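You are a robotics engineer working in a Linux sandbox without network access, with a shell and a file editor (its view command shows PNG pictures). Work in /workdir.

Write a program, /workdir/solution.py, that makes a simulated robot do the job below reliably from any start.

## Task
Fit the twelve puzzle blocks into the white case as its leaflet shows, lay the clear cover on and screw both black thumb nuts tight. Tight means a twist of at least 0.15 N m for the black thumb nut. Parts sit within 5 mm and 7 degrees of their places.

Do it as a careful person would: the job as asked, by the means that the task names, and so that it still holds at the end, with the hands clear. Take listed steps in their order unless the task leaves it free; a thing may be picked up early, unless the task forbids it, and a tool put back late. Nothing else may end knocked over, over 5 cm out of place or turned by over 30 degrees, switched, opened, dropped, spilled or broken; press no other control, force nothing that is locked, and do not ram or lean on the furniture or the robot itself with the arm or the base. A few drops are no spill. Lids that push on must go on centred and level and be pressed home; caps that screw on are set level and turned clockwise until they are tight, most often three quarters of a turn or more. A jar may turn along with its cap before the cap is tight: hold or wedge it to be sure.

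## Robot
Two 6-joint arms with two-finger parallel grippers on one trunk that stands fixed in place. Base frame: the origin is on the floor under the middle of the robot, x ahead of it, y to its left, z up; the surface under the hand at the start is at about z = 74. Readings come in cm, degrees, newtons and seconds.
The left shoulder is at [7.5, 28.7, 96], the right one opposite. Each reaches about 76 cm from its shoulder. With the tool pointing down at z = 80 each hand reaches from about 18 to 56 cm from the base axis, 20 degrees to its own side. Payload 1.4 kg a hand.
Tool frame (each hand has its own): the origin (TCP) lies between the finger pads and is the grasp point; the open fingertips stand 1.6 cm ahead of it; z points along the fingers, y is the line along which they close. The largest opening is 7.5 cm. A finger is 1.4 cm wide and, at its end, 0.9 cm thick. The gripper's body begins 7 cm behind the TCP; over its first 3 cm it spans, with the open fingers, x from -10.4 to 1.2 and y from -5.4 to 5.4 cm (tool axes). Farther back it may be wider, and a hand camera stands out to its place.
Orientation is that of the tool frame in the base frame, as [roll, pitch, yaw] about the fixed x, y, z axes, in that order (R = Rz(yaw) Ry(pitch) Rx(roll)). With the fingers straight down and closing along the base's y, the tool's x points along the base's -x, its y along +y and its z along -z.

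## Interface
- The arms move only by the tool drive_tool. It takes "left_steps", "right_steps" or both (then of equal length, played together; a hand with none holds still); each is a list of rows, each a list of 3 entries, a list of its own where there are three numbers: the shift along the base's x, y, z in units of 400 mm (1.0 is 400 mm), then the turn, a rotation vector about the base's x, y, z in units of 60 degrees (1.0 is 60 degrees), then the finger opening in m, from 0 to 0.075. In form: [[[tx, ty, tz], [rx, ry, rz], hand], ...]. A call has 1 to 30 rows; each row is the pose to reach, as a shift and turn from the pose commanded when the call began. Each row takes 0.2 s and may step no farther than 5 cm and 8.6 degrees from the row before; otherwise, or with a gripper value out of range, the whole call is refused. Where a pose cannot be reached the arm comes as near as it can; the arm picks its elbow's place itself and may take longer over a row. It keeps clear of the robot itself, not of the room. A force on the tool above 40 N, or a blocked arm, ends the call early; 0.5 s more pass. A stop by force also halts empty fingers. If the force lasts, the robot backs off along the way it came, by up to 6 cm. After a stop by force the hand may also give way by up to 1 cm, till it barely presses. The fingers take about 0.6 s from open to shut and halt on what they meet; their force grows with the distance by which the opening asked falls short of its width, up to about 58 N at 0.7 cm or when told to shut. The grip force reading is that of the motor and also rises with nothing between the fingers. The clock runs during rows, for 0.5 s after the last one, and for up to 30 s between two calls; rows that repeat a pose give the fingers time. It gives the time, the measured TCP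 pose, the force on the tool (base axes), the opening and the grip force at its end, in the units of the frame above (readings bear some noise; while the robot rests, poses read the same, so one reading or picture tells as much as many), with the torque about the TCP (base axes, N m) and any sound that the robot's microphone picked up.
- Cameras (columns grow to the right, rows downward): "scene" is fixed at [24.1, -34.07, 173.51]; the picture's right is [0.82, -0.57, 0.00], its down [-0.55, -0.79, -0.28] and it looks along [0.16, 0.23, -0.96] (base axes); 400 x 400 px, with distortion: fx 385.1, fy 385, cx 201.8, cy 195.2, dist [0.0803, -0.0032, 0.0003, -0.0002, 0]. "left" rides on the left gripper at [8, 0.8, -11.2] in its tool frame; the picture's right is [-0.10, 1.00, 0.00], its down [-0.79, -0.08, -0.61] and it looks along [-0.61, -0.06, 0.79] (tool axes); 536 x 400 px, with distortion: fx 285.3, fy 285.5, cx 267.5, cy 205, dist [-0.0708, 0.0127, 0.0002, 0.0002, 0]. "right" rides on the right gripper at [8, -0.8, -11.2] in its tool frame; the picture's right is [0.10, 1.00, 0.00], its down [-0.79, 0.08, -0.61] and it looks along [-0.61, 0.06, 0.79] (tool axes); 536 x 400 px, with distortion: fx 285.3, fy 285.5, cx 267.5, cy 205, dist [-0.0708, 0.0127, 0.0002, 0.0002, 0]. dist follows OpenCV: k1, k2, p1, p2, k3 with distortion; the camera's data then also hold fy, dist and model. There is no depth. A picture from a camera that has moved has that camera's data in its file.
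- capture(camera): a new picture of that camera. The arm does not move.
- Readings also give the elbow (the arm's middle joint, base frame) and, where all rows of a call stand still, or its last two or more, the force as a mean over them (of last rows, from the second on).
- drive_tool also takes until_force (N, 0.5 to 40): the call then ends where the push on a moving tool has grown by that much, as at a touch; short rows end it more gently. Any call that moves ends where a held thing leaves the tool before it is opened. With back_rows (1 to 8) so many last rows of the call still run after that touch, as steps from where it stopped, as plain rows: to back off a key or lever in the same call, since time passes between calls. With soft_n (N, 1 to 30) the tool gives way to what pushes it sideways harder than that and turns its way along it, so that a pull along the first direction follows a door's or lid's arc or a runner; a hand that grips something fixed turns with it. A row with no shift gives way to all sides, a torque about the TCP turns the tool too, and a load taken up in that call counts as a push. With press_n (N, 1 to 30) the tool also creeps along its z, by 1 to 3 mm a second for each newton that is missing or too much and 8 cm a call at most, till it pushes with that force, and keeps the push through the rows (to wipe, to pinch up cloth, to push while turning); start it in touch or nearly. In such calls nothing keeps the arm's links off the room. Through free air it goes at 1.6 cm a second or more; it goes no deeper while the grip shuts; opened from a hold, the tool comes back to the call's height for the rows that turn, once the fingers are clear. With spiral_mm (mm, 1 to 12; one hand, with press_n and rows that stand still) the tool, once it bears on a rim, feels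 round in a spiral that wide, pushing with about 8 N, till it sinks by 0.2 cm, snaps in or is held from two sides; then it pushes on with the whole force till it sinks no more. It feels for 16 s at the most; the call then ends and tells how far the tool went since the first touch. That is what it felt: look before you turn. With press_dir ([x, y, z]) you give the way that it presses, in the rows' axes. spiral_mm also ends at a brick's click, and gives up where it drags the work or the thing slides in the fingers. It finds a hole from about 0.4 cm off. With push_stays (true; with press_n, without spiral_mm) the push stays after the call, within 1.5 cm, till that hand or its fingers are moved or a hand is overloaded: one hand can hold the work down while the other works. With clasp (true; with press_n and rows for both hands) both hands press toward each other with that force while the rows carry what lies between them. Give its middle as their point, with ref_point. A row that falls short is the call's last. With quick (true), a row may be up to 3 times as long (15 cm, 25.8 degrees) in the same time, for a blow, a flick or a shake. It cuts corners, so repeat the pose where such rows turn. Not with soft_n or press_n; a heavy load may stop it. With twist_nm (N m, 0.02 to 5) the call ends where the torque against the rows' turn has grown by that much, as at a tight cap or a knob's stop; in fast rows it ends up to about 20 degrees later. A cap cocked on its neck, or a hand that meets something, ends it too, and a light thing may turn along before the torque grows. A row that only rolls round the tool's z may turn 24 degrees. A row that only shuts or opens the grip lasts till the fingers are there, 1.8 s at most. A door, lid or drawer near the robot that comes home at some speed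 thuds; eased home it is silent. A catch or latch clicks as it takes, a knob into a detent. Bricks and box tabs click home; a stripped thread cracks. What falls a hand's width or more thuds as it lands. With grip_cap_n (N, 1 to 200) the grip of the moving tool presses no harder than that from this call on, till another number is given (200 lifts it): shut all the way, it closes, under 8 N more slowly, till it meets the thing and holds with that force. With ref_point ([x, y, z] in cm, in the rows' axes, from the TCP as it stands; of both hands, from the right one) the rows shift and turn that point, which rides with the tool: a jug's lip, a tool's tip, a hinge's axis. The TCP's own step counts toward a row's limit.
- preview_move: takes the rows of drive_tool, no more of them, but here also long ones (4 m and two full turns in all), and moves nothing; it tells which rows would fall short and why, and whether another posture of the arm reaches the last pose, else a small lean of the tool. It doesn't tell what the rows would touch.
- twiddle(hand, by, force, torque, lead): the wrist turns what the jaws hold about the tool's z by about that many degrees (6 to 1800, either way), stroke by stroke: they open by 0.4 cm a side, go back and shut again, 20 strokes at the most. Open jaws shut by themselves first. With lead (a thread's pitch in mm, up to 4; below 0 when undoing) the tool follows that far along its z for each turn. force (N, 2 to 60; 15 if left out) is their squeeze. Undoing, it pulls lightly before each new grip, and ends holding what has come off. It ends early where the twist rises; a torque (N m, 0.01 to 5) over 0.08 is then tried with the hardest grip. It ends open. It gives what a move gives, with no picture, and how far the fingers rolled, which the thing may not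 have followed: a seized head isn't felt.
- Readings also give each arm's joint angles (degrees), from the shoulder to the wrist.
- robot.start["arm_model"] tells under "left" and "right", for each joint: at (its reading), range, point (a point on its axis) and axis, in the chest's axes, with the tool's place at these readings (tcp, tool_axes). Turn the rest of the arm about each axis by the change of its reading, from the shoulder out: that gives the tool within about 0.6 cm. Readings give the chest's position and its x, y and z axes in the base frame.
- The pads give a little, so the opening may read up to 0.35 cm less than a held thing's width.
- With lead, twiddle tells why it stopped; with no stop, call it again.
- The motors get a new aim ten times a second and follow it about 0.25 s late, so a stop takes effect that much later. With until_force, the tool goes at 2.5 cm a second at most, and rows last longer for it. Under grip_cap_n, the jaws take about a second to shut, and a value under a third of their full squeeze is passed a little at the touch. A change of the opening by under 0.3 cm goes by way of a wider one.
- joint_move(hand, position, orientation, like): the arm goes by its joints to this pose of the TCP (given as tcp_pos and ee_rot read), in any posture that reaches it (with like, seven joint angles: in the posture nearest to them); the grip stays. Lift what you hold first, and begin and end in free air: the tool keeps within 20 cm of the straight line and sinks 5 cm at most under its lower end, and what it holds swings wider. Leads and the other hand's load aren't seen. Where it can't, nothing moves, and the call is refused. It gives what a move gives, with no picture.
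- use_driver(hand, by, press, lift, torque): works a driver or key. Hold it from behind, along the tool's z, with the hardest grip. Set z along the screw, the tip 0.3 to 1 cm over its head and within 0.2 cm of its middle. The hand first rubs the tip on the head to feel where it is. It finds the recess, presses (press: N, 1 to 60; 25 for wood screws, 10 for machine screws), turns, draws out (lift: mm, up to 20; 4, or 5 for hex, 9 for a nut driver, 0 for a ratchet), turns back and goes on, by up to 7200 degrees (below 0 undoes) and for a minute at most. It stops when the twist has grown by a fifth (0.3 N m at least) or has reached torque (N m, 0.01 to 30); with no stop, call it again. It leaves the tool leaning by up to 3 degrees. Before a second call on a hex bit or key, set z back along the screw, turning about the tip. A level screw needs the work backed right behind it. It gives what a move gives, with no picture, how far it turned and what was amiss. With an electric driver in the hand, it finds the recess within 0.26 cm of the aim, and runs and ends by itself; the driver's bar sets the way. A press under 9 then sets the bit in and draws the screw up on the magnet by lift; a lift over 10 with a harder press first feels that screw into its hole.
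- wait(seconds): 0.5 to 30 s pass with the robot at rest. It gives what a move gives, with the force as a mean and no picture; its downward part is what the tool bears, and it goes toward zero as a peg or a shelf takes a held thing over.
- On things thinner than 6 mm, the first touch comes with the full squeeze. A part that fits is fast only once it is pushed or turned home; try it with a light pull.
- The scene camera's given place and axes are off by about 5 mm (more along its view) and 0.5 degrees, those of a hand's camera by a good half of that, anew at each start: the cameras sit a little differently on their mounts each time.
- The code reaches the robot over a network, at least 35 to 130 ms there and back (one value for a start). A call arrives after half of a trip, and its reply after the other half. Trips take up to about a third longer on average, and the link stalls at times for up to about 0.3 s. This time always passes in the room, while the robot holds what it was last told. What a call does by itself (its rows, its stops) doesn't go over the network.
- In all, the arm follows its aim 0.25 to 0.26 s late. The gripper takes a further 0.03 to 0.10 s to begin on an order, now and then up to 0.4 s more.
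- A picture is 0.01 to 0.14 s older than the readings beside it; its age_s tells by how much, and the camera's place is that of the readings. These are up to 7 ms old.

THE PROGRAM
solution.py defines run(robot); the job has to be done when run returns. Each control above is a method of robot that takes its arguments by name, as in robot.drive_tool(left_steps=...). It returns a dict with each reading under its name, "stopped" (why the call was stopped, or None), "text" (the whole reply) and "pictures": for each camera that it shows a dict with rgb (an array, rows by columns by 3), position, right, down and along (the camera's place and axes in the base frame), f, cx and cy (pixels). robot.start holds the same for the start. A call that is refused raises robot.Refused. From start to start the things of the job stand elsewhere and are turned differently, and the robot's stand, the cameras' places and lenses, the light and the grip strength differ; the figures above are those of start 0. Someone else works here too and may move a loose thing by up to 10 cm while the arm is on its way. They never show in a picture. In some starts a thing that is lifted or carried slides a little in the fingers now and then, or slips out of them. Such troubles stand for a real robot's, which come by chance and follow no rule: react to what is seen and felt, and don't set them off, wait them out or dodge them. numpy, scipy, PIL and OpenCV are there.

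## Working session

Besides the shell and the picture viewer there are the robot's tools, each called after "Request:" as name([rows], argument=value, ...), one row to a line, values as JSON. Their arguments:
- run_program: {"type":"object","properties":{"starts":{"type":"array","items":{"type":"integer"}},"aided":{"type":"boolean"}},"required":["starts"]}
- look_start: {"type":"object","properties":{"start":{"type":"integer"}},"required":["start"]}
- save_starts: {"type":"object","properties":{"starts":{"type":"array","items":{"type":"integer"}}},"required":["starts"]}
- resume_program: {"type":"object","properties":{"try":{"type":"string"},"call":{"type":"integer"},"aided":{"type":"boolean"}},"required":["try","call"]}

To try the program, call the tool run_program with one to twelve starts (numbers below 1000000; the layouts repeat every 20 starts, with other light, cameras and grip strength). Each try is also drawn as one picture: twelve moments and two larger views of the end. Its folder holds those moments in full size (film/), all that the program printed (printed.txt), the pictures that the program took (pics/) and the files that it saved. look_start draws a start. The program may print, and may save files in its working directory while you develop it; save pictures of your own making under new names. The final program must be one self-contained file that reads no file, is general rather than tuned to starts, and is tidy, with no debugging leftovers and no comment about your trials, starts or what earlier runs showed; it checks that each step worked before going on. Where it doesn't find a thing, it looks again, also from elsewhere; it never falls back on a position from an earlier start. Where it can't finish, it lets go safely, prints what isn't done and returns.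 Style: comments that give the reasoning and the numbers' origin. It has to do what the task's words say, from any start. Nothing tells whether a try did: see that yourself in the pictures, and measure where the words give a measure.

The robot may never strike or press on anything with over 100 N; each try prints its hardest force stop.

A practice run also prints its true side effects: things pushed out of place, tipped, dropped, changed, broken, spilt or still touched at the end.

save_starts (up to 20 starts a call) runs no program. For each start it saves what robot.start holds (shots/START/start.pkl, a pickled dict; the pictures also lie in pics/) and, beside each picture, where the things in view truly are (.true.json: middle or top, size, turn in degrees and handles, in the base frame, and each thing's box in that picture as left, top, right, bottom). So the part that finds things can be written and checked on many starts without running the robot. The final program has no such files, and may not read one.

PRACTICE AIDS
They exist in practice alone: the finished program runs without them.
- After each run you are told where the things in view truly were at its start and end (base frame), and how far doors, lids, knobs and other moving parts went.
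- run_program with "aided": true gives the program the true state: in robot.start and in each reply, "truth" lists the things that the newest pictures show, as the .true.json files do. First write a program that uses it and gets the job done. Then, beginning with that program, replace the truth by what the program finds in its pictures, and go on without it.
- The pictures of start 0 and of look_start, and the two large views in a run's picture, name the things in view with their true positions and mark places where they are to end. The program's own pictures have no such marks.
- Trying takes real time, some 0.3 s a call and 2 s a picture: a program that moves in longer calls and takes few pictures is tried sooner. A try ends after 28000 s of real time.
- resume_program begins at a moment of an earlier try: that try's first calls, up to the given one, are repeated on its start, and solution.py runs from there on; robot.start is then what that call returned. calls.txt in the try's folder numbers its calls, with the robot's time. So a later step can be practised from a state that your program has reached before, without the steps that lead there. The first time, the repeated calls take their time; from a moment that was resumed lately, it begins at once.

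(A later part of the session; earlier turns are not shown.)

```bash
cd /workdir; cat s/d_world.py
```

```text
# ------------------------------------------------------------------------ what is known, and how well

class Thing:
    def __init__(self, name, shape, slot):
        self.name, self.shape, self.slot = name, shape, slot
        self.local = None       # pose in the base frame or, while it is held, in the tool frame
        self.holder = None
        self.sure = False       # it was where expected in the last picture that should show it
        self.flat = True        # known to lie level on what carries it
        self.in_case = False
        self.seen_in = None     # the last picture that showed it well

    @property
    def pose(self):
        return self.holder.pose @ self.local if self.holder else self.local


class World:
    """Kalman filter over the errors of both arms and the poses of all things."""

    def __init__(self, arms):
        self.arms = arms
        shapes = {**BLOCKS, 'case': CASE, 'cover': COVER, 'first nut': NUT, 'second nut': NUT}
        n = len(Arm.SPREAD)
        for i, arm in enumerate(arms):
            arm.slot = slice(i * n, (i + 1) * n)
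        self.things = {name: Thing(name, shape, slice(2 * n + 6 * i, 2 * n + 6 * i + 6))
                       for i, (name, shape) in enumerate(shapes.items())}
        self.case, self.cover = self.things['case'], self.things['cover']
        self.leaflet = self.bench = None
        self.P = np.diag(np.concatenate([Arm.SPREAD] * 2 + [np.zeros(6)] * len(shapes)) ** 2)

    def known(self):
        return [thing for thing in self.things.values() if thing.local is not None]

    def fixtures(self):
        if self.bench is None:
            return []
        leaning = pose(ry(LEAFLET_LEAN), 0)
        return [(LEAFLET, self.leaflet @ leaning), (NEXT_LEAFLET, self.bench @ leaning),
                (ROOM, self.bench)]

    def change(self, x):
        for arm in self.arms:
            arm.errors += x[arm.slot]
        for thing in self.known():
            thing.local = nudged(thing.local, x[thing.slot])

    def reset(self, thing, local, shift, turn, flat=True):
        """Starts a thing afresh at a pose that is good to about that shift and turn."""
        thing.local, thing.flat = local, flat
        self.P[thing.slot], self.P[:, thing.slot] = 0, 0
        self.disturb(thing, shift, turn)

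    def freedom(self, thing):
        """The ways in which a thing can move, as columns of twists over the whole state."""
        G = np.zeros((len(self.P), 6))
        G[thing.slot] = np.eye(6)
        if thing is self.case:
            for other in self.known():
                if other.in_case and not other.holder:
                    G[other.slot] = np.eye(6)
                    G[other.slot][:3, 3:] = np.cross((other.local - thing.local)[:3, 3], np.eye(3))
        return G * ([1, 1, 0, 0, 0, not thing.shape.is_round] if thing.flat else 1)

    def disturb(self, thing, shift, turn):
        G = self.freedom(thing) * np.repeat([shift, np.radians(turn)], 3)
        self.P += G @ G.T

    def arm_moved(self, arm, q):
        """What the arm's error model misses stays the same only over some 15 degrees of travel."""
        kept = 0.9 * np.exp(-np.linalg.norm(q - arm.q_seen) / 15)
        arm.q_seen = q
        rest = slice(arm.slot.stop - 6, arm.slot.stop)
        arm.errors[-6:] *= kept
        self.P[rest] *= kept
        self.P[:, rest] *= kept
        self.P[rest, rest] += np.diag((1 - kept ** 2) * Arm.SPREAD[-6:] ** 2)

    def observe(self, view, rough=False):
        """Takes in a picture. Rough: the arm is too little known to tell where the edges are."""
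        self.arm_moved(view.arm, view.q)
        fit = Fit(self, view)
        if not rough:
            fit.follow_edges((8, 5, 3, 2))
            # When most things seem to have moved, it is the arm that is not where it was thought.
            loose = [thing for thing in fit.missed if thing.sure and not thing.holder]
            if len(loose) > len([thing for thing in fit.confirmed if not thing.holder]):
                fit, rough = Fit(self, view), True
        tried = []
        for _ in range(3 if rough else 1):
            wanted = [thing for thing in self.things.values()
                      if not (thing.holder or thing in tried or thing in fit.confirmed)
                      and (rough or not thing.sure or thing in fit.missed)]
            found = self.search(view, fit, wanted)
            if not found:
                break
            fit.take_finds(found, rough)
            fit.follow_edges((10, 7, 5, 3, 2))
            tried += found
        fit.commit()

    def within_bench(self, point):
        if self.bench is None:
            return 15 < point[0] < 85 and abs(point[1]) < 55
        x, y, _ = point - self.bench[:3, 3]
        return -38 < x < 17 and abs(y) < 40 and not (x > 1 and abs(point[1] - self.leaflet[1, 3]) < 20)

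    def search(self, view, fit, wanted):
        """Looks all over a picture for some things, and gives a rough pose for each that is there."""
        camera, best = fit.camera(), {}
        for colour in {thing.shape.colour for thing in wanted}:
            likeness = view.likeness(colour)
            kin = [thing for thing in self.things.values() if thing.shape.colour == colour]
            likeness[view.silhouette([apply(fit.in_camera(thing, camera), hull) for thing in kin
                                      if thing in fit.confirmed for hull in thing.shape.hulls], 2)] = 0
            shapes = list(dict.fromkeys(thing.shape for thing in kin if thing not in fit.confirmed))
            if colour == WHITE:
                hits = [match(view, camera, likeness, shapes, np.array([38, 0, TABLE]), 24, 0.4)]
            else:
                # Part of the handle would pass for a nut, so black patches count only whole.
                hits = [match(view, camera, likeness, shapes, np.r_[middle[:2], TABLE], 2, 0.2)
                        for middle, area in blobs(view, camera, likeness > 0, TABLE + 1,
                                                  colour == BLACK)
                        if 4 < area < 60 and self.within_bench(middle)]
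            for score, shape, T in sorted(hits, key=lambda hit: -hit[0]):
                owners = [t for t in wanted if t.shape is shape and t not in best]
                if owners and score > (0.55 if colour == WHITE else 0.68):
                    best[min(owners, key=lambda t: 6 if t.local is None else distance(t.local, T))] = T
        return best


class Fit:
    """The update of the filter by one picture: x is the change to the state, found by iterating."""

    def __init__(self, world, view):
        self.world, self.view, self.arm = world, view, view.arm
        self.x = np.zeros(len(world.P))
        self.confirmed, self.missed, self.former = [], [], {}
        self.jumps, self.solution = {}, None

    def tool(self, step=0):
        return self.arm.true_pose(self.view.q, self.arm.errors + self.x[self.arm.slot] + step)

    def camera(self):
        return self.tool() @ self.arm.mount

    def in_camera(self, thing, camera):
        frame = self.arm.mount if thing.holder else camera
        return inverse(frame) @ nudged(thing.local, self.x[thing.slot])

    def bodies(self):
        """The things that may be in the picture, and their poses in the camera's frame."""
        camera, near = self.camera(), {}
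        for thing in self.world.known():
            if thing.holder in (None, self.arm):
                T = self.in_camera(thing, camera)
                room = T[2, 3] + 2 * thing.shape.radius + 3 * (thing.shape is COVER) * thing.shape.radius
                if abs(T[0, 3]) < 1.1 * room and abs(T[1, 3]) < 0.8 * room and T[2, 3] < 65:
                    near[thing] = T
        return near

    def solve(self, near, body, place, normal, offset, weight, scale):
        """One Gauss-Newton step on offsets in the picture that are good to about scale pixels."""
        world, arm = self.world, self.arm
        tool = self.tool()
        camera = tool @ arm.mount
        g = self.view.gradients(place, normal) @ camera[:3, :3].T
        lever = place @ camera[:3, :3].T
        by_errors = np.array([gap(camera, self.tool(step) @ arm.mount) * 1e4
                              for step in np.eye(len(arm.errors)) * 1e-4]).T
        J = np.zeros((len(g), len(self.x)))
        J[:, arm.slot] = -np.c_[g, np.cross(lever, g)] @ by_errors
        for i, (thing, T) in enumerate(near.items()):
            own = body == i
            axes = tool[:3, :3] if thing.holder else np.eye(3)
            moment = np.cross(lever[own] - camera[:3, :3] @ T[:3, 3], g[own])
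            J[own, thing.slot] = np.c_[g[own] @ axes, moment @ axes]
            if thing.holder:
                J[own, arm.slot] = 0
        # Any thing may have been bumped or have slid in the fingers. Each is first allowed a jump;
        # that allowance then shrinks to the jump that the edges really ask for, mostly to nothing.
        G = np.hstack([world.freedom(thing) * np.repeat([1, 1 / thing.shape.radius], 3)
                       for thing in near])
        jump = np.array([self.jumps.get(thing, 0.3) for thing in near])
        used = np.nonzero(J.any(0))[0]
        J, target, residual = J[:, used], offset + J @ self.x, offset
        for i in range(7):
            w = weight / (0.6 * scale) ** 2 / (1 + (residual / (scale * (0.8 if i < 2 else 0.4))) ** 2) ** 2
            H, spread = J.T @ (w[:, None] * J), np.repeat(jump ** 2, 6)
            P = world.P + (G * spread) @ G.T
            gain = np.linalg.inv(np.eye(len(used)) + H @ P[np.ix_(used, used)])
            pull = gain @ (J.T @ (w * target))
            self.x = P[:, used] @ pull
            residual = target - J @ self.x[used]
            jump = np.sqrt(0.01 ** 2 + ((spread * (pull @ G[used])).reshape(-1, 6) ** 2).sum(1) / 2)
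        self.solution = P - P[:, used] @ gain @ H @ P[used]
        return residual

    def take_finds(self, found, rough):
        """Brings the state to where a search has found things."""
        camera, again = self.camera(), {}
        for thing, T in found.items():
            like = -90 if thing.local is None else heading(thing.local)
            T = level(*T[:3, 3], like + (0 if thing.shape.is_round else
                                         wrap(heading(T) - like, thing.shape.period)))
            if rough and thing.local is not None and distance(T, thing.local) < 10 \
                    and angle_between(T, thing.local) < 30:
                again[thing] = inverse(camera) @ T
            else:
                self.former[thing] = thing.local
                self.world.reset(thing, T, 3, 15)
                self.x[thing.slot] = 0
                again[thing] = inverse(camera) @ T
        for thing in self.confirmed:
            again[thing] = self.in_camera(thing, camera)
        # The corners of each find are drawn to the pixels at which they were found.
        corners = [np.repeat(grid(*np.c_[t.shape.low, t.shape.high]).reshape(-1, 3), 2, 0) for t in again]
        goal = np.vstack([self.view.project(apply(T, c)) for T, c in zip(again.values(), corners)])
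        body, normal = np.repeat(np.arange(len(again)), 16), np.tile(np.eye(2), (8 * len(again), 1))
        for scale in (80, 30, 12) if rough else ():
            camera = self.camera()
            near = {thing: self.in_camera(thing, camera) for thing in again}
            place = np.vstack([apply(T, c) for T, c in zip(near.values(), corners)])
            offset = ((goal - self.view.project(place)) * normal).sum(1)
            self.solve(near, body, place, normal, offset, np.full(len(body), (scale / 12) ** 2), scale)

    def follow_edges(self, reaches):
        """Fits all edges, seeking ever nearer, and sorts the things into confirmed and missed."""
        self.missed = []
        for reach in reaches:
            near = self.bodies()
            if not near:
                return
            camera = self.camera()
            edges = Edges(self.view, [(thing.shape, T) for thing, T in near.items()],
                          [(shape, inverse(camera) @ T) for shape, T in self.world.fixtures()[:2]],
                          camera[2, :3], reach)
            if not len(edges.body):
                return
            data = edges.body, edges.place, edges.normal, edges.offset
            residual = self.solve(near, *data, edges.weight, reach)
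        good = (edges.weight > 0) & (np.abs(residual) < 1.5)
        self.confirmed, self.support = [], {}
        for i, thing in enumerate(near):
            own = (edges.body == i) & edges.telling
            if own.sum() >= 10:
                self.support[thing] = good[own].mean(), own.sum()
                needed = 0.75 if thing in self.former and thing.shape.radius < 10 else 0.6
                (self.confirmed if good[own].mean() > needed else self.missed).append(thing)
        doubtful = [i for i, thing in enumerate(near) if thing not in self.confirmed]
        weight = edges.weight * ~np.isin(edges.body, doubtful)
        if weight.any():
            edges.offset[:] = residual
            self.solve(near, *data, weight, reach)
        else:
            self.x[:], self.solution = 0, None

    def commit(self):
        world = self.world
        if self.solution is not None:
            world.P = (self.solution + self.solution.T) / 2
            world.change(self.x)
        for thing in self.confirmed:
            thing.sure, thing.seen_in = True, self.view
        for thing in self.missed:
            thing.sure = False
        for thing, former in self.former.items():
            if thing in self.confirmed:
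                thing.in_case = False
            else:
                thing.local = former
```

```bash
cd /workdir; cat s/e_arm.py s/f_plan.py
```

```text
# ---------------------------------------------------------------------------------------- arms

# How far each joint stays behind its aim through friction, in degrees; measured in free air.
FRICTION = np.array([0.17, 0.38, 0.33, 0.25, 0.24, 0.31])


class Arm:
    """One arm: its readings, what it was last told, and how far the readings are from the truth."""

    # Spread of the errors: each joint's zero, the sag of the links under their weight, the pose of
    # the shoulder and of the gripper, and last what these miss in the present posture.
    SPREAD = np.r_[[3.0] * 6, [0.7] * 4, [0.3] * 3, [0.007] * 3, [0.25] * 3, [0.005] * 3,
                   [0.06] * 3, [0.002] * 3]

    def __init__(self, robot, side):
        self.robot, self.side = robot, side
        self.errors = np.zeros(len(self.SPREAD))
        self.slot = self.bench_blueness = None
        self.read(robot.start)
        self.q_seen, self.commanded = self.q, self.read_pose
        self.aimed_opening = float(np.clip(self.opening, 0, 7.5))
        camera = read_camera(robot.capture(camera=side)['pictures'][side])
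        self.mount = self.told_mount = inverse(self.read_pose) @ camera

    def read(self, reply):
        roll, pitch, yaw = reply[self.side + '_ee_rot']
        self.read_pose = pose(rz(yaw) @ ry(pitch) @ rx(roll), reply[self.side + '_tcp_pos'])
        self.q = backward(self.side, self.read_pose)
        self.opening = reply[self.side + '_grip_width']
        self.force = np.array(reply[self.side + '_ft_force'])

    def adapt_to(self, views):
        """Finds how the camera sits on the hand, and how the bench looks in its colour cast."""
        self.mount = fit_mount(views, self.told_mount)
        bench = grid(np.arange(33, 53), np.arange(-26, 27), [TABLE])[:, :, 0]
        samples = []
        for view in views:
            view.hide_hand()
            camera = self.true_pose(view.q, self.errors) @ self.mount
            pixels = view.project(apply(inverse(camera), bench))
            samples.append(sample(view.blueness(), pixels)[view.labels_at(pixels) == BENCH])
        # The case, the cover and the leaflet are all bluer than the bench.
        self.bench_blueness = np.percentile(np.concatenate(samples), 30)

    def true_pose(self, q, errors):
        upper, fore, wrist = np.sin(link_angles(q))
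        sag = [0, errors[6] * upper + errors[7] * fore, errors[8] * fore, errors[9] * wrist, 0, 0]
        shoulder = SHOULDERS[self.side]
        T = shifted(forward(self.side, q + errors[:6] + sag), -shoulder)
        T = nudged(pose(np.eye(3), shoulder), errors[10:16]) @ T @ nudged(np.eye(4), errors[16:22])
        return nudged(T, errors[22:])

    @property
    def pose(self):
        return self.true_pose(self.q, self.errors)

    def joints_for(self, T):
        """The joint readings at which the tool is truly at T."""
        q = backward(self.side, T)
        for _ in range(3):
            q = backward(self.side, forward(self.side, q) @ inverse(self.true_pose(q, self.errors)) @ T)
        return q


    def picture(self):
        return View(self.robot.capture(camera=self.side)['pictures'][self.side], self)

    @property
    def aim(self):
        return backward(self.side, self.commanded)

    def play(self, aims, opening=None, **options):
        """Commands a list of joint angles, a row each. Gives why it was stopped, or None."""
        if opening is not None:
            self.aimed_opening = float(np.clip(opening, 0, 7.5))
        poses = [self.commanded]
        for q in aims:
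            start, twist = poses[-1], gap(poses[-1], forward(self.side, q))
            # A row may step 5 cm and 8.6 degrees at most.
            n = int(max(np.linalg.norm(twist[:3]) / 4.8, np.degrees(np.linalg.norm(twist[3:])) / 8.3)) + 1
            poses += [nudged(start, twist * (k + 1) / n) for k in range(n)]
        for first in range(1, len(poses), 20):
            steps = [gap(self.commanded, T) for T in poses[first:first + 20]]
            rows = [[(step[:3] / 40).tolist(), (np.degrees(step[3:]) / 60).tolist(),
                     self.aimed_opening / 100] for step in steps]
            reply = self.robot.drive_tool(**{self.side + '_steps': rows}, **options)
            self.read(reply)
            self.commanded = poses[first + len(rows) - 1]
            stopped = reply['stopped'] or ('out of reach' if 'out of reach' in reply['text'] else None)
            if stopped:
                self.commanded = self.read_pose
                return stopped
        return None

    def follow(self, path, opening=None, **options):
        """Drives through joint readings, and rests at the last. Each joint is led by its friction."""
        aims = np.array(path) + FRICTION * np.clip(np.diff([self.q, *path], axis=0) / 0.05, -1, 1)
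        return self.play([*aims, aims[-1]], opening, **options)

    def line_to(self, T, step=1.0, start=None):
        """Joint readings that take the tool to T along a straight line, step cm apart."""
        start = self.pose if start is None else start
        twist = gap(start, T)
        n = int(max(np.linalg.norm(twist[:3]), np.degrees(np.linalg.norm(twist[3:])) / 3) / step) + 1
        return [self.joints_for(nudged(start, twist * (k + 1) / n)) for k in range(n)]

    def slide(self, T, step=1.0, opening=None, **options):
        return self.follow(self.line_to(T, step), opening, **options)

    def miss(self, T, points=np.zeros((1, 3))):
        """How far some points on the tool are from where they would be at T. Height counts a third."""
        return np.linalg.norm((apply(T, points) - apply(self.pose, points)) * [1, 1, 1 / 3], axis=1).max()

    def settle(self, T, within, points, tries=6):
        """Corrects till the readings are near enough. Each landing scatters by about 0.7 mm."""
        goal = self.joints_for(T)
        for _ in range(tries):
            if self.miss(T, points) < within:
                return True
            error, lead = goal - self.q, self.aim - self.q
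            # A joint that is still stuck in spite of its lead needs more of it.
            way = np.sign(error) * (np.abs(error) > 0.03)
            self.play([goal + way * np.clip(way * lead, FRICTION, 3 * FRICTION)] * 2)
        return self.miss(T, points) < within

    def grip(self, opening, **options):
        return self.play([self.aim], opening, **options)


# ------------------------------------------------------------------------------------ planning

def hand_points(opening):
    """Points over the hand in the tool frame, each with the room that it needs round it.

    The fingers are taken 1.4 cm wide and 0.9 cm thick at least, as the robot's description has it.
    """
    points = []
    for z in [*np.arange(TIP, -1.2, -0.4), -2, -3, -4, -5, -6]:
        x0, x1, thickness = (np.interp(-z, -FINGER[:, 0], FINGER[:, i]) for i in (1, 2, 3))
        for x in np.linspace(min(x0, -0.7), 0.7, 4):
            points += [[x, s * (opening / 2 + y), z, 0.25 * max(0, -z - 1)]
                       for s in (-1, 1) for y in (0, max(thickness, 0.9))]
    palm = grid(np.linspace(-10.4, 1.2, 5), np.linspace(-5.4, 5.4, 5), [-7, -10], [1.0])
    camera_and_motor = [[8.5, 0, -12, 4], [4, 0, -13, 3], [-4.4, 0, -13, 5.5], [-4.4, 0, -17, 5.5]]
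    return np.vstack([points, palm.reshape(-1, 4), camera_and_motor])


HAND_SHUT = hand_points(0)
HAND_GROWTH = hand_points(1) - HAND_SHUT


def surface_points(shape):
    """Points along the edges of a shape, no more than 5 mm apart."""
    return np.vstack([np.linspace(a, b, int(np.linalg.norm(b - a) / 0.5) + 1, endpoint=False)
                      for a, b in shape.edges[:, :2]])


PARKED_HAND = Shape(BLACK, [[[-11, -6, -30], [11, 6, 2]]])


def parking(arm, bench):
    """Out of the other arm's way. The rack leaves less room on the left than there is on the right."""
    y = -38 if arm.side == 'right' else 24 if bench is None else np.clip(bench[1, 3] + 35, 24, 42)
    return pose(rz(bearing([22, y] - SHOULDERS[arm.side][:2])) @ DOWN, (22, y, 97))


def joint_line(side, start, end):
    """Evenly spaced joint angles, about 3 cm or 6 degrees of the tool apart."""
    poses = [forward(side, q) for q in np.linspace(start, end, 5)]
    n = sum(max(distance(a, b) / 3, angle_between(a, b) / 6) for a, b in zip(poses, poses[1:]))
    # The last steps are shorter, or the soft joints would overshoot.
    n = int(n) + 1
    return [start + (end - start) * k / n for k in [*range(1, n), n - 0.4, n - 0.1, n]]


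class Obstacles:
    """Everything that an arm has to keep clear of, but for some things."""

    def __init__(self, world, arm, without=()):
        other = world.arms[arm is world.arms[0]]
        self.bodies = world.fixtures() + [(PARKED_HAND, parking(other, world.bench))]
        for thing in world.known():
            if thing not in without and not thing.holder:
                self.bodies += [(shape, thing.local) for shape in
                                ([COVER, COVER_PLATE] if thing.shape is COVER else [thing.shape])]
        self.inverses = [inverse(T) for _, T in self.bodies]
        self.middles = np.array([T[:3, 3] for _, T in self.bodies])
        self.radii = np.array([shape.radius + np.abs([shape.low[2], shape.high[2]]).max()
                               for shape, _ in self.bodies])

    def room(self, points, needed=0, most=2.0):
        """The least distance from some points to any obstacle, up to most."""
        needed = np.broadcast_to(needed, len(points))
        near = np.linalg.norm(points[:, None] - self.middles, axis=2) - needed[:, None] \
            < self.radii + most
        for i in np.nonzero(near.any(0))[0]:
            local = apply(self.inverses[i], points[near[:, i]])
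            most = min(most, (self.bodies[i][0].distances(local) - needed[near[:, i]]).min())
        return most

    def clearance(self, arm, q, tool, opening, load=None):
        """Room left round an arm in a pose. A load is a set of points in the tool frame."""
        hand = HAND_SHUT + opening * HAND_GROWTH
        elbow, pitch, yaw = joint_points(arm.side, q + arm.errors[:6])
        points = np.vstack([apply(tool, hand[:, :3]), np.linspace(elbow, pitch, 5), yaw])
        needed = np.r_[hand[:, 3], [5.0] * 6]
        if load is not None:
            points, needed = np.vstack([points, apply(tool, load)]), np.r_[needed, np.zeros(len(load))]
        return min(self.room(points, needed), (points[:, 2] - needed).min() - TABLE)

    def lowest(self, arm, tool, opening):
        """How far above a tool pose the fingers have to stay, to open without touching anything."""
        q, height = backward(arm.side, tool), 0
        while height < 3:
            lack = 0.08 - self.clearance(arm, q, shifted(tool, height * UP), opening)
            if lack < 0.005:
                break
            height += max(lack, 0.1)
        return height

    def route(self, arm, goal, opening, load):
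        """Joint readings for a way to a tool pose that keeps 1.5 cm of room, or None."""
        points = None if load is None else apply(load.local, surface_points(load.shape))
        ends = [(arm.q, arm.pose), (arm.joints_for(goal), goal)]
        if joint_margin(ends[1][0]) < 1:
            return None
        # Near either end the room can be no more than it is there.
        rooms = [self.clearance(arm, q, T, opening, points) - 0.15 for q, T in ends]

        def free(q):
            T = arm.true_pose(q, arm.errors)
            needed = min(1.5, *(room + 0.25 * distance(T, end) for room, (_, end) in zip(rooms, ends)))
            return self.clearance(arm, q, T, opening, points) >= needed

        def drawn_back(T, up, back):
            inward = unit((SHOULDERS[arm.side] - T[:3, 3]) * [1, 1, 0])
            steps = [up * UP] * (up > 0) + [up * UP + back * inward] * (back > 0)
            return [arm.joints_for(shifted(T, step)) for step in steps]

        detours = [(0, 0), (2.5, 0), (5, 0), (3, 6), (9, 0), (6, 6), (3, 13), (7, 13), (12, 18)]
        for first, last in sorted(itertools.product(detours, repeat=2), key=np.sum):
            corners = [arm.q, *drawn_back(arm.pose, *first), *drawn_back(goal, *last)[::-1], ends[1][0]]
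            if min(map(joint_margin, corners[1:])) < 1:
                continue
            legs = [joint_line(arm.side, a, b) for a, b in zip(corners, corners[1:])]
            checks = [q for a, b, leg in zip(corners, corners[1:], legs)
                      for q in np.linspace(a, b, 2 * len(leg))[1:]]
            if all(free(q) for q in checks[::5] + checks):
                return [q for leg in legs for q in leg]
        return None


class Grasp:
    """A way to hold a thing: the tool's pose in the thing's frame, and the width between the pads."""

    def __init__(self, shape, middle, width, yaw, tilt, depth, cost):
        R = rz(yaw) @ ry(-tilt) @ DOWN
        # The pads are to meet the thing round that middle, with their lowest corner at that depth.
        corner = R @ [0.57 * np.sign(tilt), 0, TIP]
        sideways = (R @ [-0.15, 0, TIP - 0.3])[:2]
        self.tool = pose(R, [*(middle - sideways), shape.high[2] - depth - corner[2]])
        self.width, self.yaw, self.tilt = width, yaw, tilt
        self.cost = cost + (tilt / 25) ** 2
        self.opening, self.release = min(width + 1.4, 7.5), width + 0.5


TILTS = (0, 12, -12, 22, 32, 42)        # leaning the fingers outward adds up to 17 cm of reach


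def block_grasps(block, depth):
    """Grasps across every straight run of cells that leave the fingers clear of the block."""
    grasps = []
    for yaw in 0, 90, 180, 270:
        turn = rz(yaw)[:2, :2]
        cells = np.round(block.cells @ turn, 2)         # x along the pads, y from pad to pad
        runs = set()
        for x, y in cells:
            line = set(cells[cells[:, 0] == x, 1])
            low = high = y
            while round(low - CELL, 2) in line:
                low = round(low - CELL, 2)
            while round(high + CELL, 2) in line:
                high = round(high + CELL, 2)
            runs.add((x, low, high))
        for x, low, high in sorted(runs):
            width = high - low + CELL - 0.1
            for shift, tilt in itertools.product((0, -0.3, 0.3), TILTS if width < 7 else ()):
                off_centre = abs(x + shift - cells[:, 0].mean())
                grasp = Grasp(block, turn @ [x + shift, (low + high) / 2], width, yaw, tilt, depth,
                              0.25 * off_centre ** 2 + abs(shift) + 0.3 * (width > 6))
                if all(block.distances(apply(grasp.tool, (HAND_SHUT + w * HAND_GROWTH)[:, :3])).min()
                       > 0.12 for w in (width + 0.3, grasp.opening)):
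                    grasps.append(grasp)
    return grasps


@functools.cache
def grasps_for(shape):
    if shape is NUT:
        return [Grasp(NUT, np.zeros(2), 2.55, yaw, tilt, 0.9, 0)
                for yaw in range(0, 360, 15) for tilt in TILTS]
    if shape is COVER:
        return [Grasp(COVER, np.zeros(2), 4.4 if yaw % 180 else 1.4, yaw, tilt, 1.4, 0)
                for yaw in (0, 90, 180, 270) for tilt in TILTS]
    return block_grasps(shape, 0.7)


def strain(arm, tool):
    """What speaks against working at a tool pose and above it; infinite if it is out of reach."""
    margin = min(joint_margin(arm.joints_for(shifted(tool, up * UP))) for up in (0, 4.5))
    return (max(0, 20 - margin) / 12) ** 2 if margin > 3 else np.inf


def least_strain(arm, tool):
    """A quick guess at the strain that errs on the low side."""
    q = backward(arm.side, tool)
    margin = joint_margin(q - arm.errors[:6])
    return (max(0, 16 - margin) / 12) ** 2 if margin > 0 and q[2] > ELBOW_BEND + 1 else np.inf


def cheapest(options, guess, cost, limit=np.inf):
    """The least cost under a limit and its option, or (limit, None). Guesses must be low."""
    best = None
    for bound, option in sorted(((guess(*option), option) for option in options), key=lambda pair: pair[0]):
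        if bound >= limit:
            break
        found = cost(*option)
        if found < limit:
            limit, best = found, option
    return limit, best


class Planner:
    """Chooses the arm and the grasp for a thing, and a stop on the bench if one grasp will not do."""

    def __init__(self, world, thing):
        self.world, self.thing = world, thing
        self.obstacles = {arm: Obstacles(world, arm, [thing]) for arm in world.arms}
        self.holds = list(itertools.product(world.arms, grasps_for(thing.shape)))

    @staticmethod
    def guess(arm, grasp, T):
        return grasp.cost / 2 + least_strain(arm, T @ grasp.tool)

    def on_bench(self, arm, grasp, T):
        """Cost of taking or leaving the thing at a pose."""
        tool = T @ grasp.tool
        room = self.obstacles[arm].clearance(arm, backward(arm.side, tool), tool, grasp.opening)
        if room < 0.2:
            return np.inf
        return grasp.cost / 2 + strain(arm, tool) + (max(0, 0.7 - room) / 0.4) ** 2

    def in_case(self, arm, grasp, T):
        """Cost of leaving the thing at a pose. The less it has to drop, the better."""
        tool = T @ grasp.tool
        height = self.obstacles[arm].lowest(arm, tool, grasp.release)
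        if height > 1.25:
            return np.inf
        return grasp.cost / 2 + strain(arm, tool) + 1.5 * height ** 2

    def few_best(self, poses, cost):
        """(cost, arm, grasp) of the ten best holds that differ in arm, heading or tilt."""
        groups = {}
        for (arm, grasp), T in itertools.product(self.holds, poses):
            groups.setdefault((arm, grasp.yaw, grasp.tilt), []).append((arm, grasp, T))
        best = []
        for group in sorted(groups.values(), key=lambda group: group[0][1].tilt ** 2):
            found, option = cheapest(group, self.guess, cost, best[9][0] if len(best) > 9 else np.inf)
            if option:
                best = sorted(best + [(found, *option[:2])], key=lambda entry: entry[0])[:10]
        return best

    def stops(self):
        """Free poses on the front part of the bench."""
        shape, obstacles = self.thing.shape, self.obstacles[self.world.arms[0]]
        rim = np.c_[circle(shape.radius / 2, 6), np.ones(6)]
        spots = grid(np.arange(-28, -6, 3), np.arange(-28, 29, 3.5), [0]).reshape(-1, 3)
        return [level(*spot, yaw) for spot in apply(self.world.bench, spots)
                if obstacles.room(spot + rim, shape.radius / 2) > 0.8
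                for yaw in range(0, 1 if shape.is_round else shape.period, 30)]

    def next_move(self, goals):
        """(arm, grasp, where to, whether that is a goal), or None if the thing cannot be taken."""
        here = self.thing.local
        least, move = cheapest(
            [(*hold, goal) for hold in self.holds for goal in goals],
            lambda arm, grasp, T: self.guess(arm, grasp, here) + self.guess(arm, grasp, T),
            lambda arm, grasp, T: self.on_bench(arm, grasp, here) + self.in_case(arm, grasp, T))
        if least < 3.5:
            return *move, True
        first, second = self.few_best([here], self.on_bench), self.few_best(goals, self.in_case)

        def via(T, cost):
            legs = [cheapest(holds, lambda known, arm, grasp: known + self.guess(arm, grasp, T),
                             lambda known, arm, grasp: known + cost(arm, grasp, T))
                    for holds in (first, second)]
            # The first leg needs no precision, so it counts for less. Where no second leg is to
            # be had, a stop near the case is still a step forward.
            return (2 + 0.5 * legs[0][0] + min(legs[1][0], 50 + distance(T, goals[0]))
                    + distance(T, here) / 100), legs[0][1]

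        _, stop = cheapest([(T,) for T in self.stops()], lambda T: via(T, self.guess)[0],
                           lambda T: via(T, self.on_bench)[0] - 0.3, least)
        if stop:
            return *via(stop[0], self.on_bench)[1][1:], stop[0], False
        return move and (*move, True)
```

```bash
cd /workdir; cat s/g_job.py dev.py x/e2.py x/e3.py lg.py mock.py build.sh ed.py
```

```text
# ------------------------------------------------------------------------------------- the job

class Trouble(Exception):
    """A step did not work out as planned."""


def tool_at(x, y, z, yaw=0.0, tilt=0.0):
    return pose(rz(yaw) @ ry(-tilt) @ DOWN, (x, y, z))


# First looks of the left arm (x, y, z, yaw, tilt, opening); the right one mirrors them. They are
# high and near enough to clear the leaflet and the rack wherever those stand, and they vary all
# joints, which shows up the errors of each.
FIRST_LOOKS = [(24, 22, 97, 0, 0, 7.5), (26, 6, 97, -15, 0, 1.5), (39, 2, 94, 50, 0, 7.5),
               (41, 22, 95, 10, 0, 1.5), (38, 19, 93, -85, 12, 7.5), (41, 10, 91, -10, 18, 4.0)]


FINGERTIPS = np.array([[0, -1.5, TIP], [0, 1.5, TIP]])
GRIP = 25


class Job:
    def __init__(self, robot):
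        self.robot = robot
        self.arms = [Arm(robot, 'left'), Arm(robot, 'right')]
        self.world = World(self.arms)
        self.case, self.things = self.world.case, self.world.things
        self.active = None

    # ---- getting about

    def load(self, arm):
        return next((thing for thing in self.things.values() if thing.holder is arm), None)

    def travel(self, arm, goal, opening=None):
        """Goes to a tool pose through free air, drawing up and back as far as need be."""
        self.take_turn(arm)
        opening = arm.aimed_opening if opening is None else opening
        load = self.load(arm)
        path = Obstacles(self.world, arm).route(arm, goal, max(opening, arm.opening), load)
        if path is None:
            raise Trouble('no free way for the %s arm' % arm.side)
        stopped = arm.follow(path, opening)
        if stopped:
            raise Trouble('the %s arm was stopped: %s' % (arm.side, stopped))

    def take_turn(self, arm):
        if self.active not in (arm, None):
            self.travel(self.active, parking(self.active, self.world.bench))
        self.active = arm

    # ---- looking

    def look(self, arm):
        view = arm.picture()
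        view.hide_hand()
        self.world.observe(view)
        return view

    def survey(self):
        world, views = self.world, []
        for arm in self.arms:
            arm.slide(parking(arm, None), 3)
        for arm, side in zip(self.arms, (1, -1)):
            own = []
            for x, y, z, yaw, tilt, opening in FIRST_LOOKS:
                arm.follow(joint_line(arm.side, arm.q, backward(
                    arm.side, tool_at(x, side * y, z, side * yaw, tilt))), opening)
                own.append(arm.picture())
            arm.follow(joint_line(arm.side, arm.q, backward(arm.side, parking(arm, None))))
            arm.adapt_to(own)
            views += own
        views = [views[i] for i in np.arange(len(views)).reshape(2, -1).T.ravel()]
        for view in views:
            world.observe(view, rough=True)
        world.leaflet, world.bench = find_bench(views, self.case.local)


    def sweep(self, thing):
        """Looks over the bench, from where the thing was last, till it is found."""
        spots = [spot for spot in apply(self.world.bench, grid((7, -8, -24), (29, -29, 14, -14, 0), [0])
                                        .reshape(-1, 3)) if self.world.within_bench(spot)]
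        if thing.local is not None:
            spots = [thing.local[:3, 3]] + sorted(spots, key=lambda spot: np.linalg.norm(spot - thing.local[:3, 3]))
        for spot in spots:
            if thing.sure:
                return
            self.look_at(spot)
        if not thing.sure:
            raise Trouble('the %s was not found' % thing.name)

    def look_at(self, spot):
        """Takes a picture that has a spot of the bench just clear of the shut fingers."""
        leaflet = self.world.fixtures()[0]
        for arm in sorted(self.arms, key=lambda arm: np.linalg.norm(spot - SHOULDERS[arm.side])):
            obstacles = Obstacles(self.world, arm)
            azimuth = bearing(spot - SHOULDERS[arm.side])
            for away, turn, tilt in itertools.product((27, 36), (0, 25, -25, 50, -50), (5, 18, 30)):
                R = tool_at(0, 0, 0, azimuth + turn, tilt)[:3, :3]
                eye = spot - away * R @ ry(-20) @ UP
                tool = pose(R, eye - R @ arm.mount[:3, 3])
                hidden = cast([(leaflet[0], shifted(leaflet[1], -eye))], (spot - eye)[None])[0][0] < 1
                if not hidden and strain(arm, tool) < 1.5 \
                        and obstacles.clearance(arm, arm.joints_for(tool), tool, 0) > 1.9:
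                    self.travel(arm, tool, 0.3)
                    return self.look(arm)
        return None

    # ---- moving things

    def pick(self, arm, thing, grasp):
        def above(height):
            return shifted(thing.local @ grasp.tool, height * UP)

        planned = thing.local
        self.travel(arm, above(4.5), grasp.opening)
        for height in 1.4, 0:
            self.look(arm)
            if not thing.sure or distance(thing.local, planned) > 1.5:
                raise Trouble('the %s is not where it was' % thing.name)
            if not height:
                arm.settle(above(1.4), 0.12, FINGERTIPS, 3)
            arm.slide(above(height), 0.5)
        arm.settle(above(0), 0.1, FINGERTIPS, 3)
        lying = inverse(arm.pose) @ thing.local
        arm.grip(0, grip_cap_n=GRIP)
        if abs(arm.opening - grasp.width + 0.15) > 0.45:
            raise Trouble('the %s was not gripped' % thing.name)
        # The pads centre the thing between them and square it up.
        local = inverse(grasp.tool)
        local[[0, 2], 3] = lying[[0, 2], 3]
        thing.holder, thing.in_case = arm, False
        self.world.reset(thing, local, 0.08, 1, flat=False)
        arm.slide(shifted(arm.pose, 2.5 * UP), 0.7)

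    def let_go(self, arm, thing, grasp, resting):
        arm.grip(grasp.release)
        thing.holder = None
        self.world.reset(thing, resting, 0.2, 2)
        arm.slide(shifted(arm.pose, 3.5 * UP), 0.7)

    def set_down(self, arm, thing, grasp, spot):
        def above(height):
            return shifted(spot @ inverse(thing.local), height * UP)

        self.travel(arm, above(2))
        self.look(arm)
        arm.slide(above(0.03), 0.5)
        arm.settle(above(0.03), 0.06, FINGERTIPS, 2)
        self.let_go(arm, thing, grasp, level(*thing.pose[:2, 3], TABLE, heading(thing.pose)))
        self.look(arm)

    def insert(self, arm, block, grasp, goal):
        def above(height):
            return shifted(self.case.local @ goal @ inverse(block.local), height * UP)

        self.travel(arm, above(3.8))
        self.look(arm)
        arm.slide(above(2.2), 0.5)
        self.look(arm)
        outline = apply(block.local, np.c_[block.shape.outline, np.zeros(len(block.shape.outline))])
        lowest = Obstacles(self.world, arm).lowest(arm, above(0), grasp.release)
        for height in np.linspace(2.1, lowest, 5):
            arm.slide(above(height), 0.2)
            ok = arm.settle(above(height), 0.05, outline, 4)
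            note('h %.2f' % height, ok, 'err mm', 10 * (arm.pose - above(height))[:3, 3], 'miss %.2f' % (10 * arm.miss(above(height), outline)), 'F', arm.force)
        self.look(arm)
        note('in hand', block.name, (inverse(self.case.local @ goal) @ block.pose)[:3, 3] * 10, np.degrees(gap(self.case.local @ goal, block.pose)[3:]))
        self.let_go(arm, block, grasp, self.case.local @ goal)
        self.world.reset(block, block.local, 0.2, 3, flat=False)
        block.in_case = True
        self.look(arm)
        note('PLACED', block.name, block.sure, (inverse(self.case.local @ goal) @ block.pose)[:3, 3] * 10, np.degrees(gap(self.case.local @ goal, block.pose)[3:]))

    def fit_block(self, block):
        goals = [block.shape.home @ level(0, 0, 0, yaw) for yaw in range(0, 360, block.shape.period)]
        while not block.in_case:
            if not block.sure:
                self.sweep(block)
            move = Planner(self.world, block).next_move([self.case.local @ goal for goal in goals])
            if move is None:
                raise Trouble('the %s is out of reach' % block.name)
            arm, grasp, target, final = move
            goal, stop = inverse(self.case.local) @ target, None if final else target
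            note('MOVE', block.name, arm.side, 'w %.1f yaw %d tilt %d' % (grasp.width, grasp.yaw, grasp.tilt), None if stop is None else stop[:2, 3])
            self.pick(arm, block, grasp)
            note('gripped %.2f' % arm.opening)
            if stop is None:
                self.insert(arm, block, grasp, goal)
            else:
                self.set_down(arm, block, grasp, stop)

# ---- development wrapper (not part of the final program)
import pickle, time, traceback, copy, sys
np.set_printoptions(precision=2, suppress=True, linewidth=200)
DEV = dict(log=[], pics=0, t0=time.time(), job=None, lines=[], time=0, truth=None)
def note(*a):
    DEV['lines'].append('%6.1f #%d p%d ' % (DEV['time'], DEV.get('calls', 0), DEV['pics']) + ' '.join(str(x) for x in a))
class Spy:
    def __init__(s, robot):
        s.r = robot; s.start = robot.start; s.Refused = robot.Refused
    def __getattr__(s, name):
        def call(**kw):
            o = getattr(s.r, name)(**kw)
            DEV['calls'] = DEV.get('calls', 0) + 1
            DEV['time'] = o.get('time', DEV['time'])
            if name == 'capture': DEV['pics'] += 1
            if o.get('truth'): DEV['truth'] = o['truth']
            e = {k: v for k, v in o.items() if k != 'pictures'}
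            if o.get('pictures'): e['pictures'] = {c: {k: v for k, v in p.items() if k != 'rgb'} for c, p in o['pictures'].items()}
            DEV['log'].append(dict(kind='call', n=DEV['calls'], pic=DEV['pics'], name=name, kw=kw, o=e))
            if o.get('stopped'): note('STOPPED', name, o['stopped'])
            return o
        return call
def snapshot(w):
    return dict(P=w.P.astype(np.float32), leaflet=w.leaflet, bench=w.bench,
                arms=[{k: copy.deepcopy(v) for k, v in vars(a).items() if k != 'robot'} for a in w.arms],
                things={n: dict({k: copy.deepcopy(v) for k, v in vars(t).items() if k not in ('shape', 'holder', 'seen_in', 'grasp')}, holder=t.holder and t.holder.side) for n, t in w.things.items()})
_vinit = View.__init__
def vinit(s, picture, arm):
    _vinit(s, picture, arm); s.n = DEV['pics']
View.__init__ = vinit
_commit = Fit.commit
def commit(s):
    DEV['txt'] = ' '.join('%s%s%d/%d' % (t.name[:2], '*' if t in s.former else ':', a * 100, n) for t, (a, n) in getattr(s, 'support', {}).items())
    _commit(s)
Fit.commit = commit
_observe = World.observe
def observe(w, view, *a, **k):
    before = snapshot(w); t = time.process_time(); r = _observe(w, view, *a, **k)
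    DEV['log'].append(dict(kind='look', n=view.n, side=view.arm.side, q=view.q, opening=view.opening, args=(a, k), before=before, after=dict(snapshot(w), P=None)))
    note('look', view.n, view.arm.side[0], a or k or '', '%.1fs' % (time.process_time() - t), DEV['txt'])
    return r
World.observe = observe
def dump():
    pickle.dump(DEV['log'], open('log.pkl', 'wb')); open('notes.txt', 'w').write('\n'.join(DEV['lines']) + '\n')
def wrapped(body):
    def run(robot):
        try: body(Spy(robot))
        except Exception: note(traceback.format_exc()); print(traceback.format_exc()[-900:])
        finally: dump(); print('sim %.0f real %.0f cpu %.0f pics %d' % (DEV['time'], time.time() - DEV['t0'], time.process_time(), DEV['pics']))
    return run
def body(robot):
    job = Job(robot); job.survey(); w = job.world
    for k in ORDER:
        job.fit_block(job.things[k]); dump()
run = wrapped(body)
def body(robot):
    job = Job(robot); rng = np.random.default_rng(1); out = []
    for a in job.arms: a.slide(parking(a, None), 3)
    for a, m in zip(job.arms, (1, -1)):
        for T in (tool_at(38, m * 0, 84, -m * 20, 0), tool_at(40, -m * 6, 84, m * 15, 15))[:1 + (m < 0)]:
            a.follow(joint_line(a.side, a.q, backward(a.side, shifted(T, 6 * UP))))
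            D = np.array([.5, 1, 1.5, 1, .7, .7]) * [1, -1, -1, 1, 1, 1]
            for trial in range(12):
                for kind in range(7):
                    Tk = nudged(T, np.r_[rng.uniform(-.4, .4, 3), 0, 0, rng.uniform(-.02, .02)]); q = backward(a.side, Tk)
                    up = lambda h: backward(a.side, shifted(Tk, h * UP))
                    if kind == 0: rows = [q + D] * 3 + [q] * 2
                    if kind == 1: rows = [q + 2 * D] * 3 + [q + D, q, q]
                    if kind == 2: rows = [q + k * D for k in (1, 1, -1, -1, .8, -.7, .6, -.5, .4, -.3, 0, 0)]
                    if kind == 3: rows = [q + 2 * D] * 3 + [q + k * D for k in (1.5, 1, .6, .3, 0, 0)]
                    if kind >= 4:
                        a.play([up(1.8) + D] * 3 + [up(1.8)] * 2); out.append((a.side, T, 10 + kind, up(1.8), a.q))
                        rows = [up(h) for h in {4: (.9, 0, 0), 5: (1.35, .9, .45, 0, 0), 6: np.r_[np.linspace(1.6, 0, 9), 0]}[kind]]
                    a.play(rows); out.append((a.side, T, kind, q, a.q))
                    if kind == 0 and trial < 4:
                        a.play([q] * 6); out.append((a.side, T, 20, q, a.q))
            a.follow(joint_line(a.side, a.q, backward(a.side, shifted(T, 6 * UP))))
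        a.follow(joint_line(a.side, a.q, backward(a.side, parking(a, None))))
    pickle.dump(out, open('out.pkl', 'wb'))
run = wrapped(body)
"""Offline access to a run's log."""
import sys,pickle,glob,json,os
from PIL import Image
for f in sorted(glob.glob('/workdir/s/?_*.py')): exec(compile(open(f).read(),f,'exec'))
exec(open('/workdir/dbg.py').read())
class Run:
    def __init__(s,name):
        s.dir=sorted(glob.glob('/workdir/runs/%s_start%s*'%tuple(name.split('_'))),key=len)[0];s.log=pickle.load(open(s.dir+'/log.pkl','rb'))
        s.calls=[e for e in s.log if e['kind']=='call'];s.looks=[e for e in s.log if e['kind']=='look']
        s.files=[f for f in sorted(glob.glob(s.dir+'/pics/*.png'),key=lambda f:int(os.path.basename(f).split('_')[0])) if not os.path.basename(f).startswith('000')]
        s.caps=[e for e in s.calls if e['name']=='capture']
    def picture(s,n):
        p=dict(list(s.caps[n-1]['o']['pictures'].values())[0]);p['rgb']=np.array(Image.open(s.files[n-1]).convert('RGB'));return p
    def world(s,snap):
        arms=[]
        for d in snap['arms']:
            a=Arm.__new__(Arm);a.__dict__.update({k:(v.copy() if hasattr(v,'copy') else v) for k,v in d.items()});arms.append(a)
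        w=World(arms);w.leaflet=snap['leaflet'];w.bench=snap.get('bench')
        if snap['P'] is not None: w.P=snap['P'].astype(float)
        for n,d in snap['things'].items():
            w.things[n].__dict__.update(d);w.things[n].holder={None:None,'left':arms[0],'right':arms[1]}[d['holder']]
        return w
    def look(s,n,which='before',k=-1):
        e=[e for e in s.looks if e['n']==n][k];w=s.world(e[which]);a=w.arms[e['side']=='right']
        a.opening=e['opening'];v=View(s.picture(n),a);v.hide_hand();v.n=n;return w,v,e
    def overlay(s,n,scale=2):
        w,v,e=s.look(n,'after');f=Fit(w,v);v.camera=f.camera();v.near=f.bodies();im=np.ascontiguousarray(draw(v,scale))
        cv2.putText(im,str(n),(4,16),0,.55,(255,255,0),2);return im
    def crop(s,n,scale=2,half=(130,110)):
        w,v,e=s.look(n,'after');im=s.overlay(n,scale);u=(v.size-v.project(apply(inverse(v.arm.mount),np.array([0,0,2.5]))))*scale
        h=np.array(half)*scale;im=np.pad(im,((500,500),(500,500),(0,0)));x,y=(u+500).astype(int);im=np.ascontiguousarray(im[y-int(h[1]):y+int(h[1]),x-int(h[0]):x+int(h[0])])
        cv2.putText(im,str(n),(4,16),0,.55,(255,255,0),2);return im
"""Kinematic stand-in for the robot and the vision: only to check the logic."""
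import sys,pickle,glob,time,traceback
for f in sorted(glob.glob('/workdir/s/?_*.py')): exec(compile(open(f).read(),f,'exec'))
from tr import truth
np.set_printoptions(precision=2,suppress=True,linewidth=200)
NAMES=dict(straight='I',squat='P',branched='Y',corner='V',elbow='L',cross='X',forked='F',zigzag='Z',arch='U',hammer='T',stair='W',stepped='N')
NOTES=[]
def note(*a): NOTES.append(' '.join(map(str,a)))
BENCH_AT=pickle.load(open('bench.pkl','rb'))
class Mock:
    class Refused(Exception): pass
    def __init__(s,n):
        s.start=pickle.load(open(f'shots/{n}/start.pkl','rb'));s.o={k:v for k,v in s.start.items() if k!='pictures'};s.cmd={};s.q={};s.t=0;s.pics=0;s.n=n
        for side in 'left','right':
            r,p,y=s.o[side+'_ee_rot'];s.cmd[side]=pose(rz(y)@ry(p)@rx(r),s.o[side+'_tcp_pos']);s.q[side]=backward(side,s.cmd[side])
    def capture(s,camera): s.pics+=1;return dict(pictures=s.start['pictures'])
    def drive_tool(s,**k):
        side='left' if 'left_steps' in k else 'right';T0=last=s.cmd[side];rows=k[side+'_steps'];assert len(rows)<=30
        for a,b,g in rows:
            T=nudged(T0,np.r_[np.array(a)*40,np.radians(np.array(b)*60)]);assert distance(T,last)<=5 and angle_between(T,last)<=8.6 and 0<=g<=.075;last=T
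            q=backward(side,T)
            if joint_margin(q)<-1: note('LIMIT',q)
            s.q[side]=np.clip(s.q[side],q-FRICTION,q+FRICTION)
        s.cmd[side]=T;T=forward(side,s.q[side]);s.t+=.55+.2*len(rows)
        from scipy.spatial.transform import Rotation
        s.o[side+'_ee_rot']=Rotation.from_matrix(T[:3,:3]).as_euler('xyz',degrees=True);s.o[side+'_tcp_pos']=T[:3,3]
        s.o[side+'_grip_width']=g*100 if g>0 else s.width;return dict(s.o,stopped=None,text='')
def make(n):
    r=Mock(n);job=Job(r);w=job.world;T=truth(n)
    f=lambda t,y=None:level(*t['centre'][:2],74,t['yaw'] if y is None else -90+wrap(t['yaw']+90,180))
    for m,k in NAMES.items(): w.things[k].local=f(T[m])
    w.case.local=f(T['puzzle case'],1);w.cover.local=f(T['window cover'],1)
    for m,t in zip(('first nut','second nut'),T['nuts']): w.things[m].local=f(t)
    for t in w.things.values(): t.sure=True
    x,y,yb=BENCH_AT[n];w.leaflet,w.bench=level(x,y,74),level(x,yb,74)
    for a in job.arms: a.slide(parking(a,w.bench),3)
    def look(arm): r.pics+=1
    job.look=look;pick=job.pick
    def p(arm,thing,grasp): r.width=grasp.width-.15;pick(arm,thing,grasp)
    job.pick=p
    return r,job
if __name__=='__main__':
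  for n in map(int,sys.argv[1:]):
    r,job=make(n);t0=time.time();o='';NOTES.clear()
    for k in ORDER:
        try: job.fit_block(job.things[k])
        except Trouble as e:
            note('MOVE',k,'!!',str(e).replace(' ','_'));b=job.things[k];b.holder=None;b.local=job.case.local@b.shape.home
    print(n,'cpu %.0f sim %.0f pics %d'%(time.time()-t0,r.t,r.pics),' '.join((lambda w:w[1]+':'+(w[3] if w[2]=='!!' else w[2][0]+w[8]+('' if w[9]=='None' else 's')))(l.split()) for l in NOTES if l.startswith('MOVE')),[l for l in NOTES if 'LIMIT' in l][:1])
#!/bin/bash
# build.sh [experiment.py]: solution.py = parts + wrapper + experiment
cd /workdir; cat s/?_*.py > solution.py
if [ -n "$1" ]; then cat dev.py "$1" >> solution.py; fi
python3 -m py_compile solution.py && wc -l solution.py
def sub(f,a,b):
    f='/workdir/s/'+f+'.py';s=open(f).read();assert s.count(a)==1,(f,a[:60],s.count(a));open(f,'w').write(s.replace(a,b))
def between(f,a,b,new):
    f='/workdir/s/'+f+'.py';s=open(f).read();assert s.count(a)==1,(f,a,s.count(a));i=s.index(a);j=s.index(b,i+1) if b else len(s);open(f,'w').write(s[:i]+new+s[j:])
```

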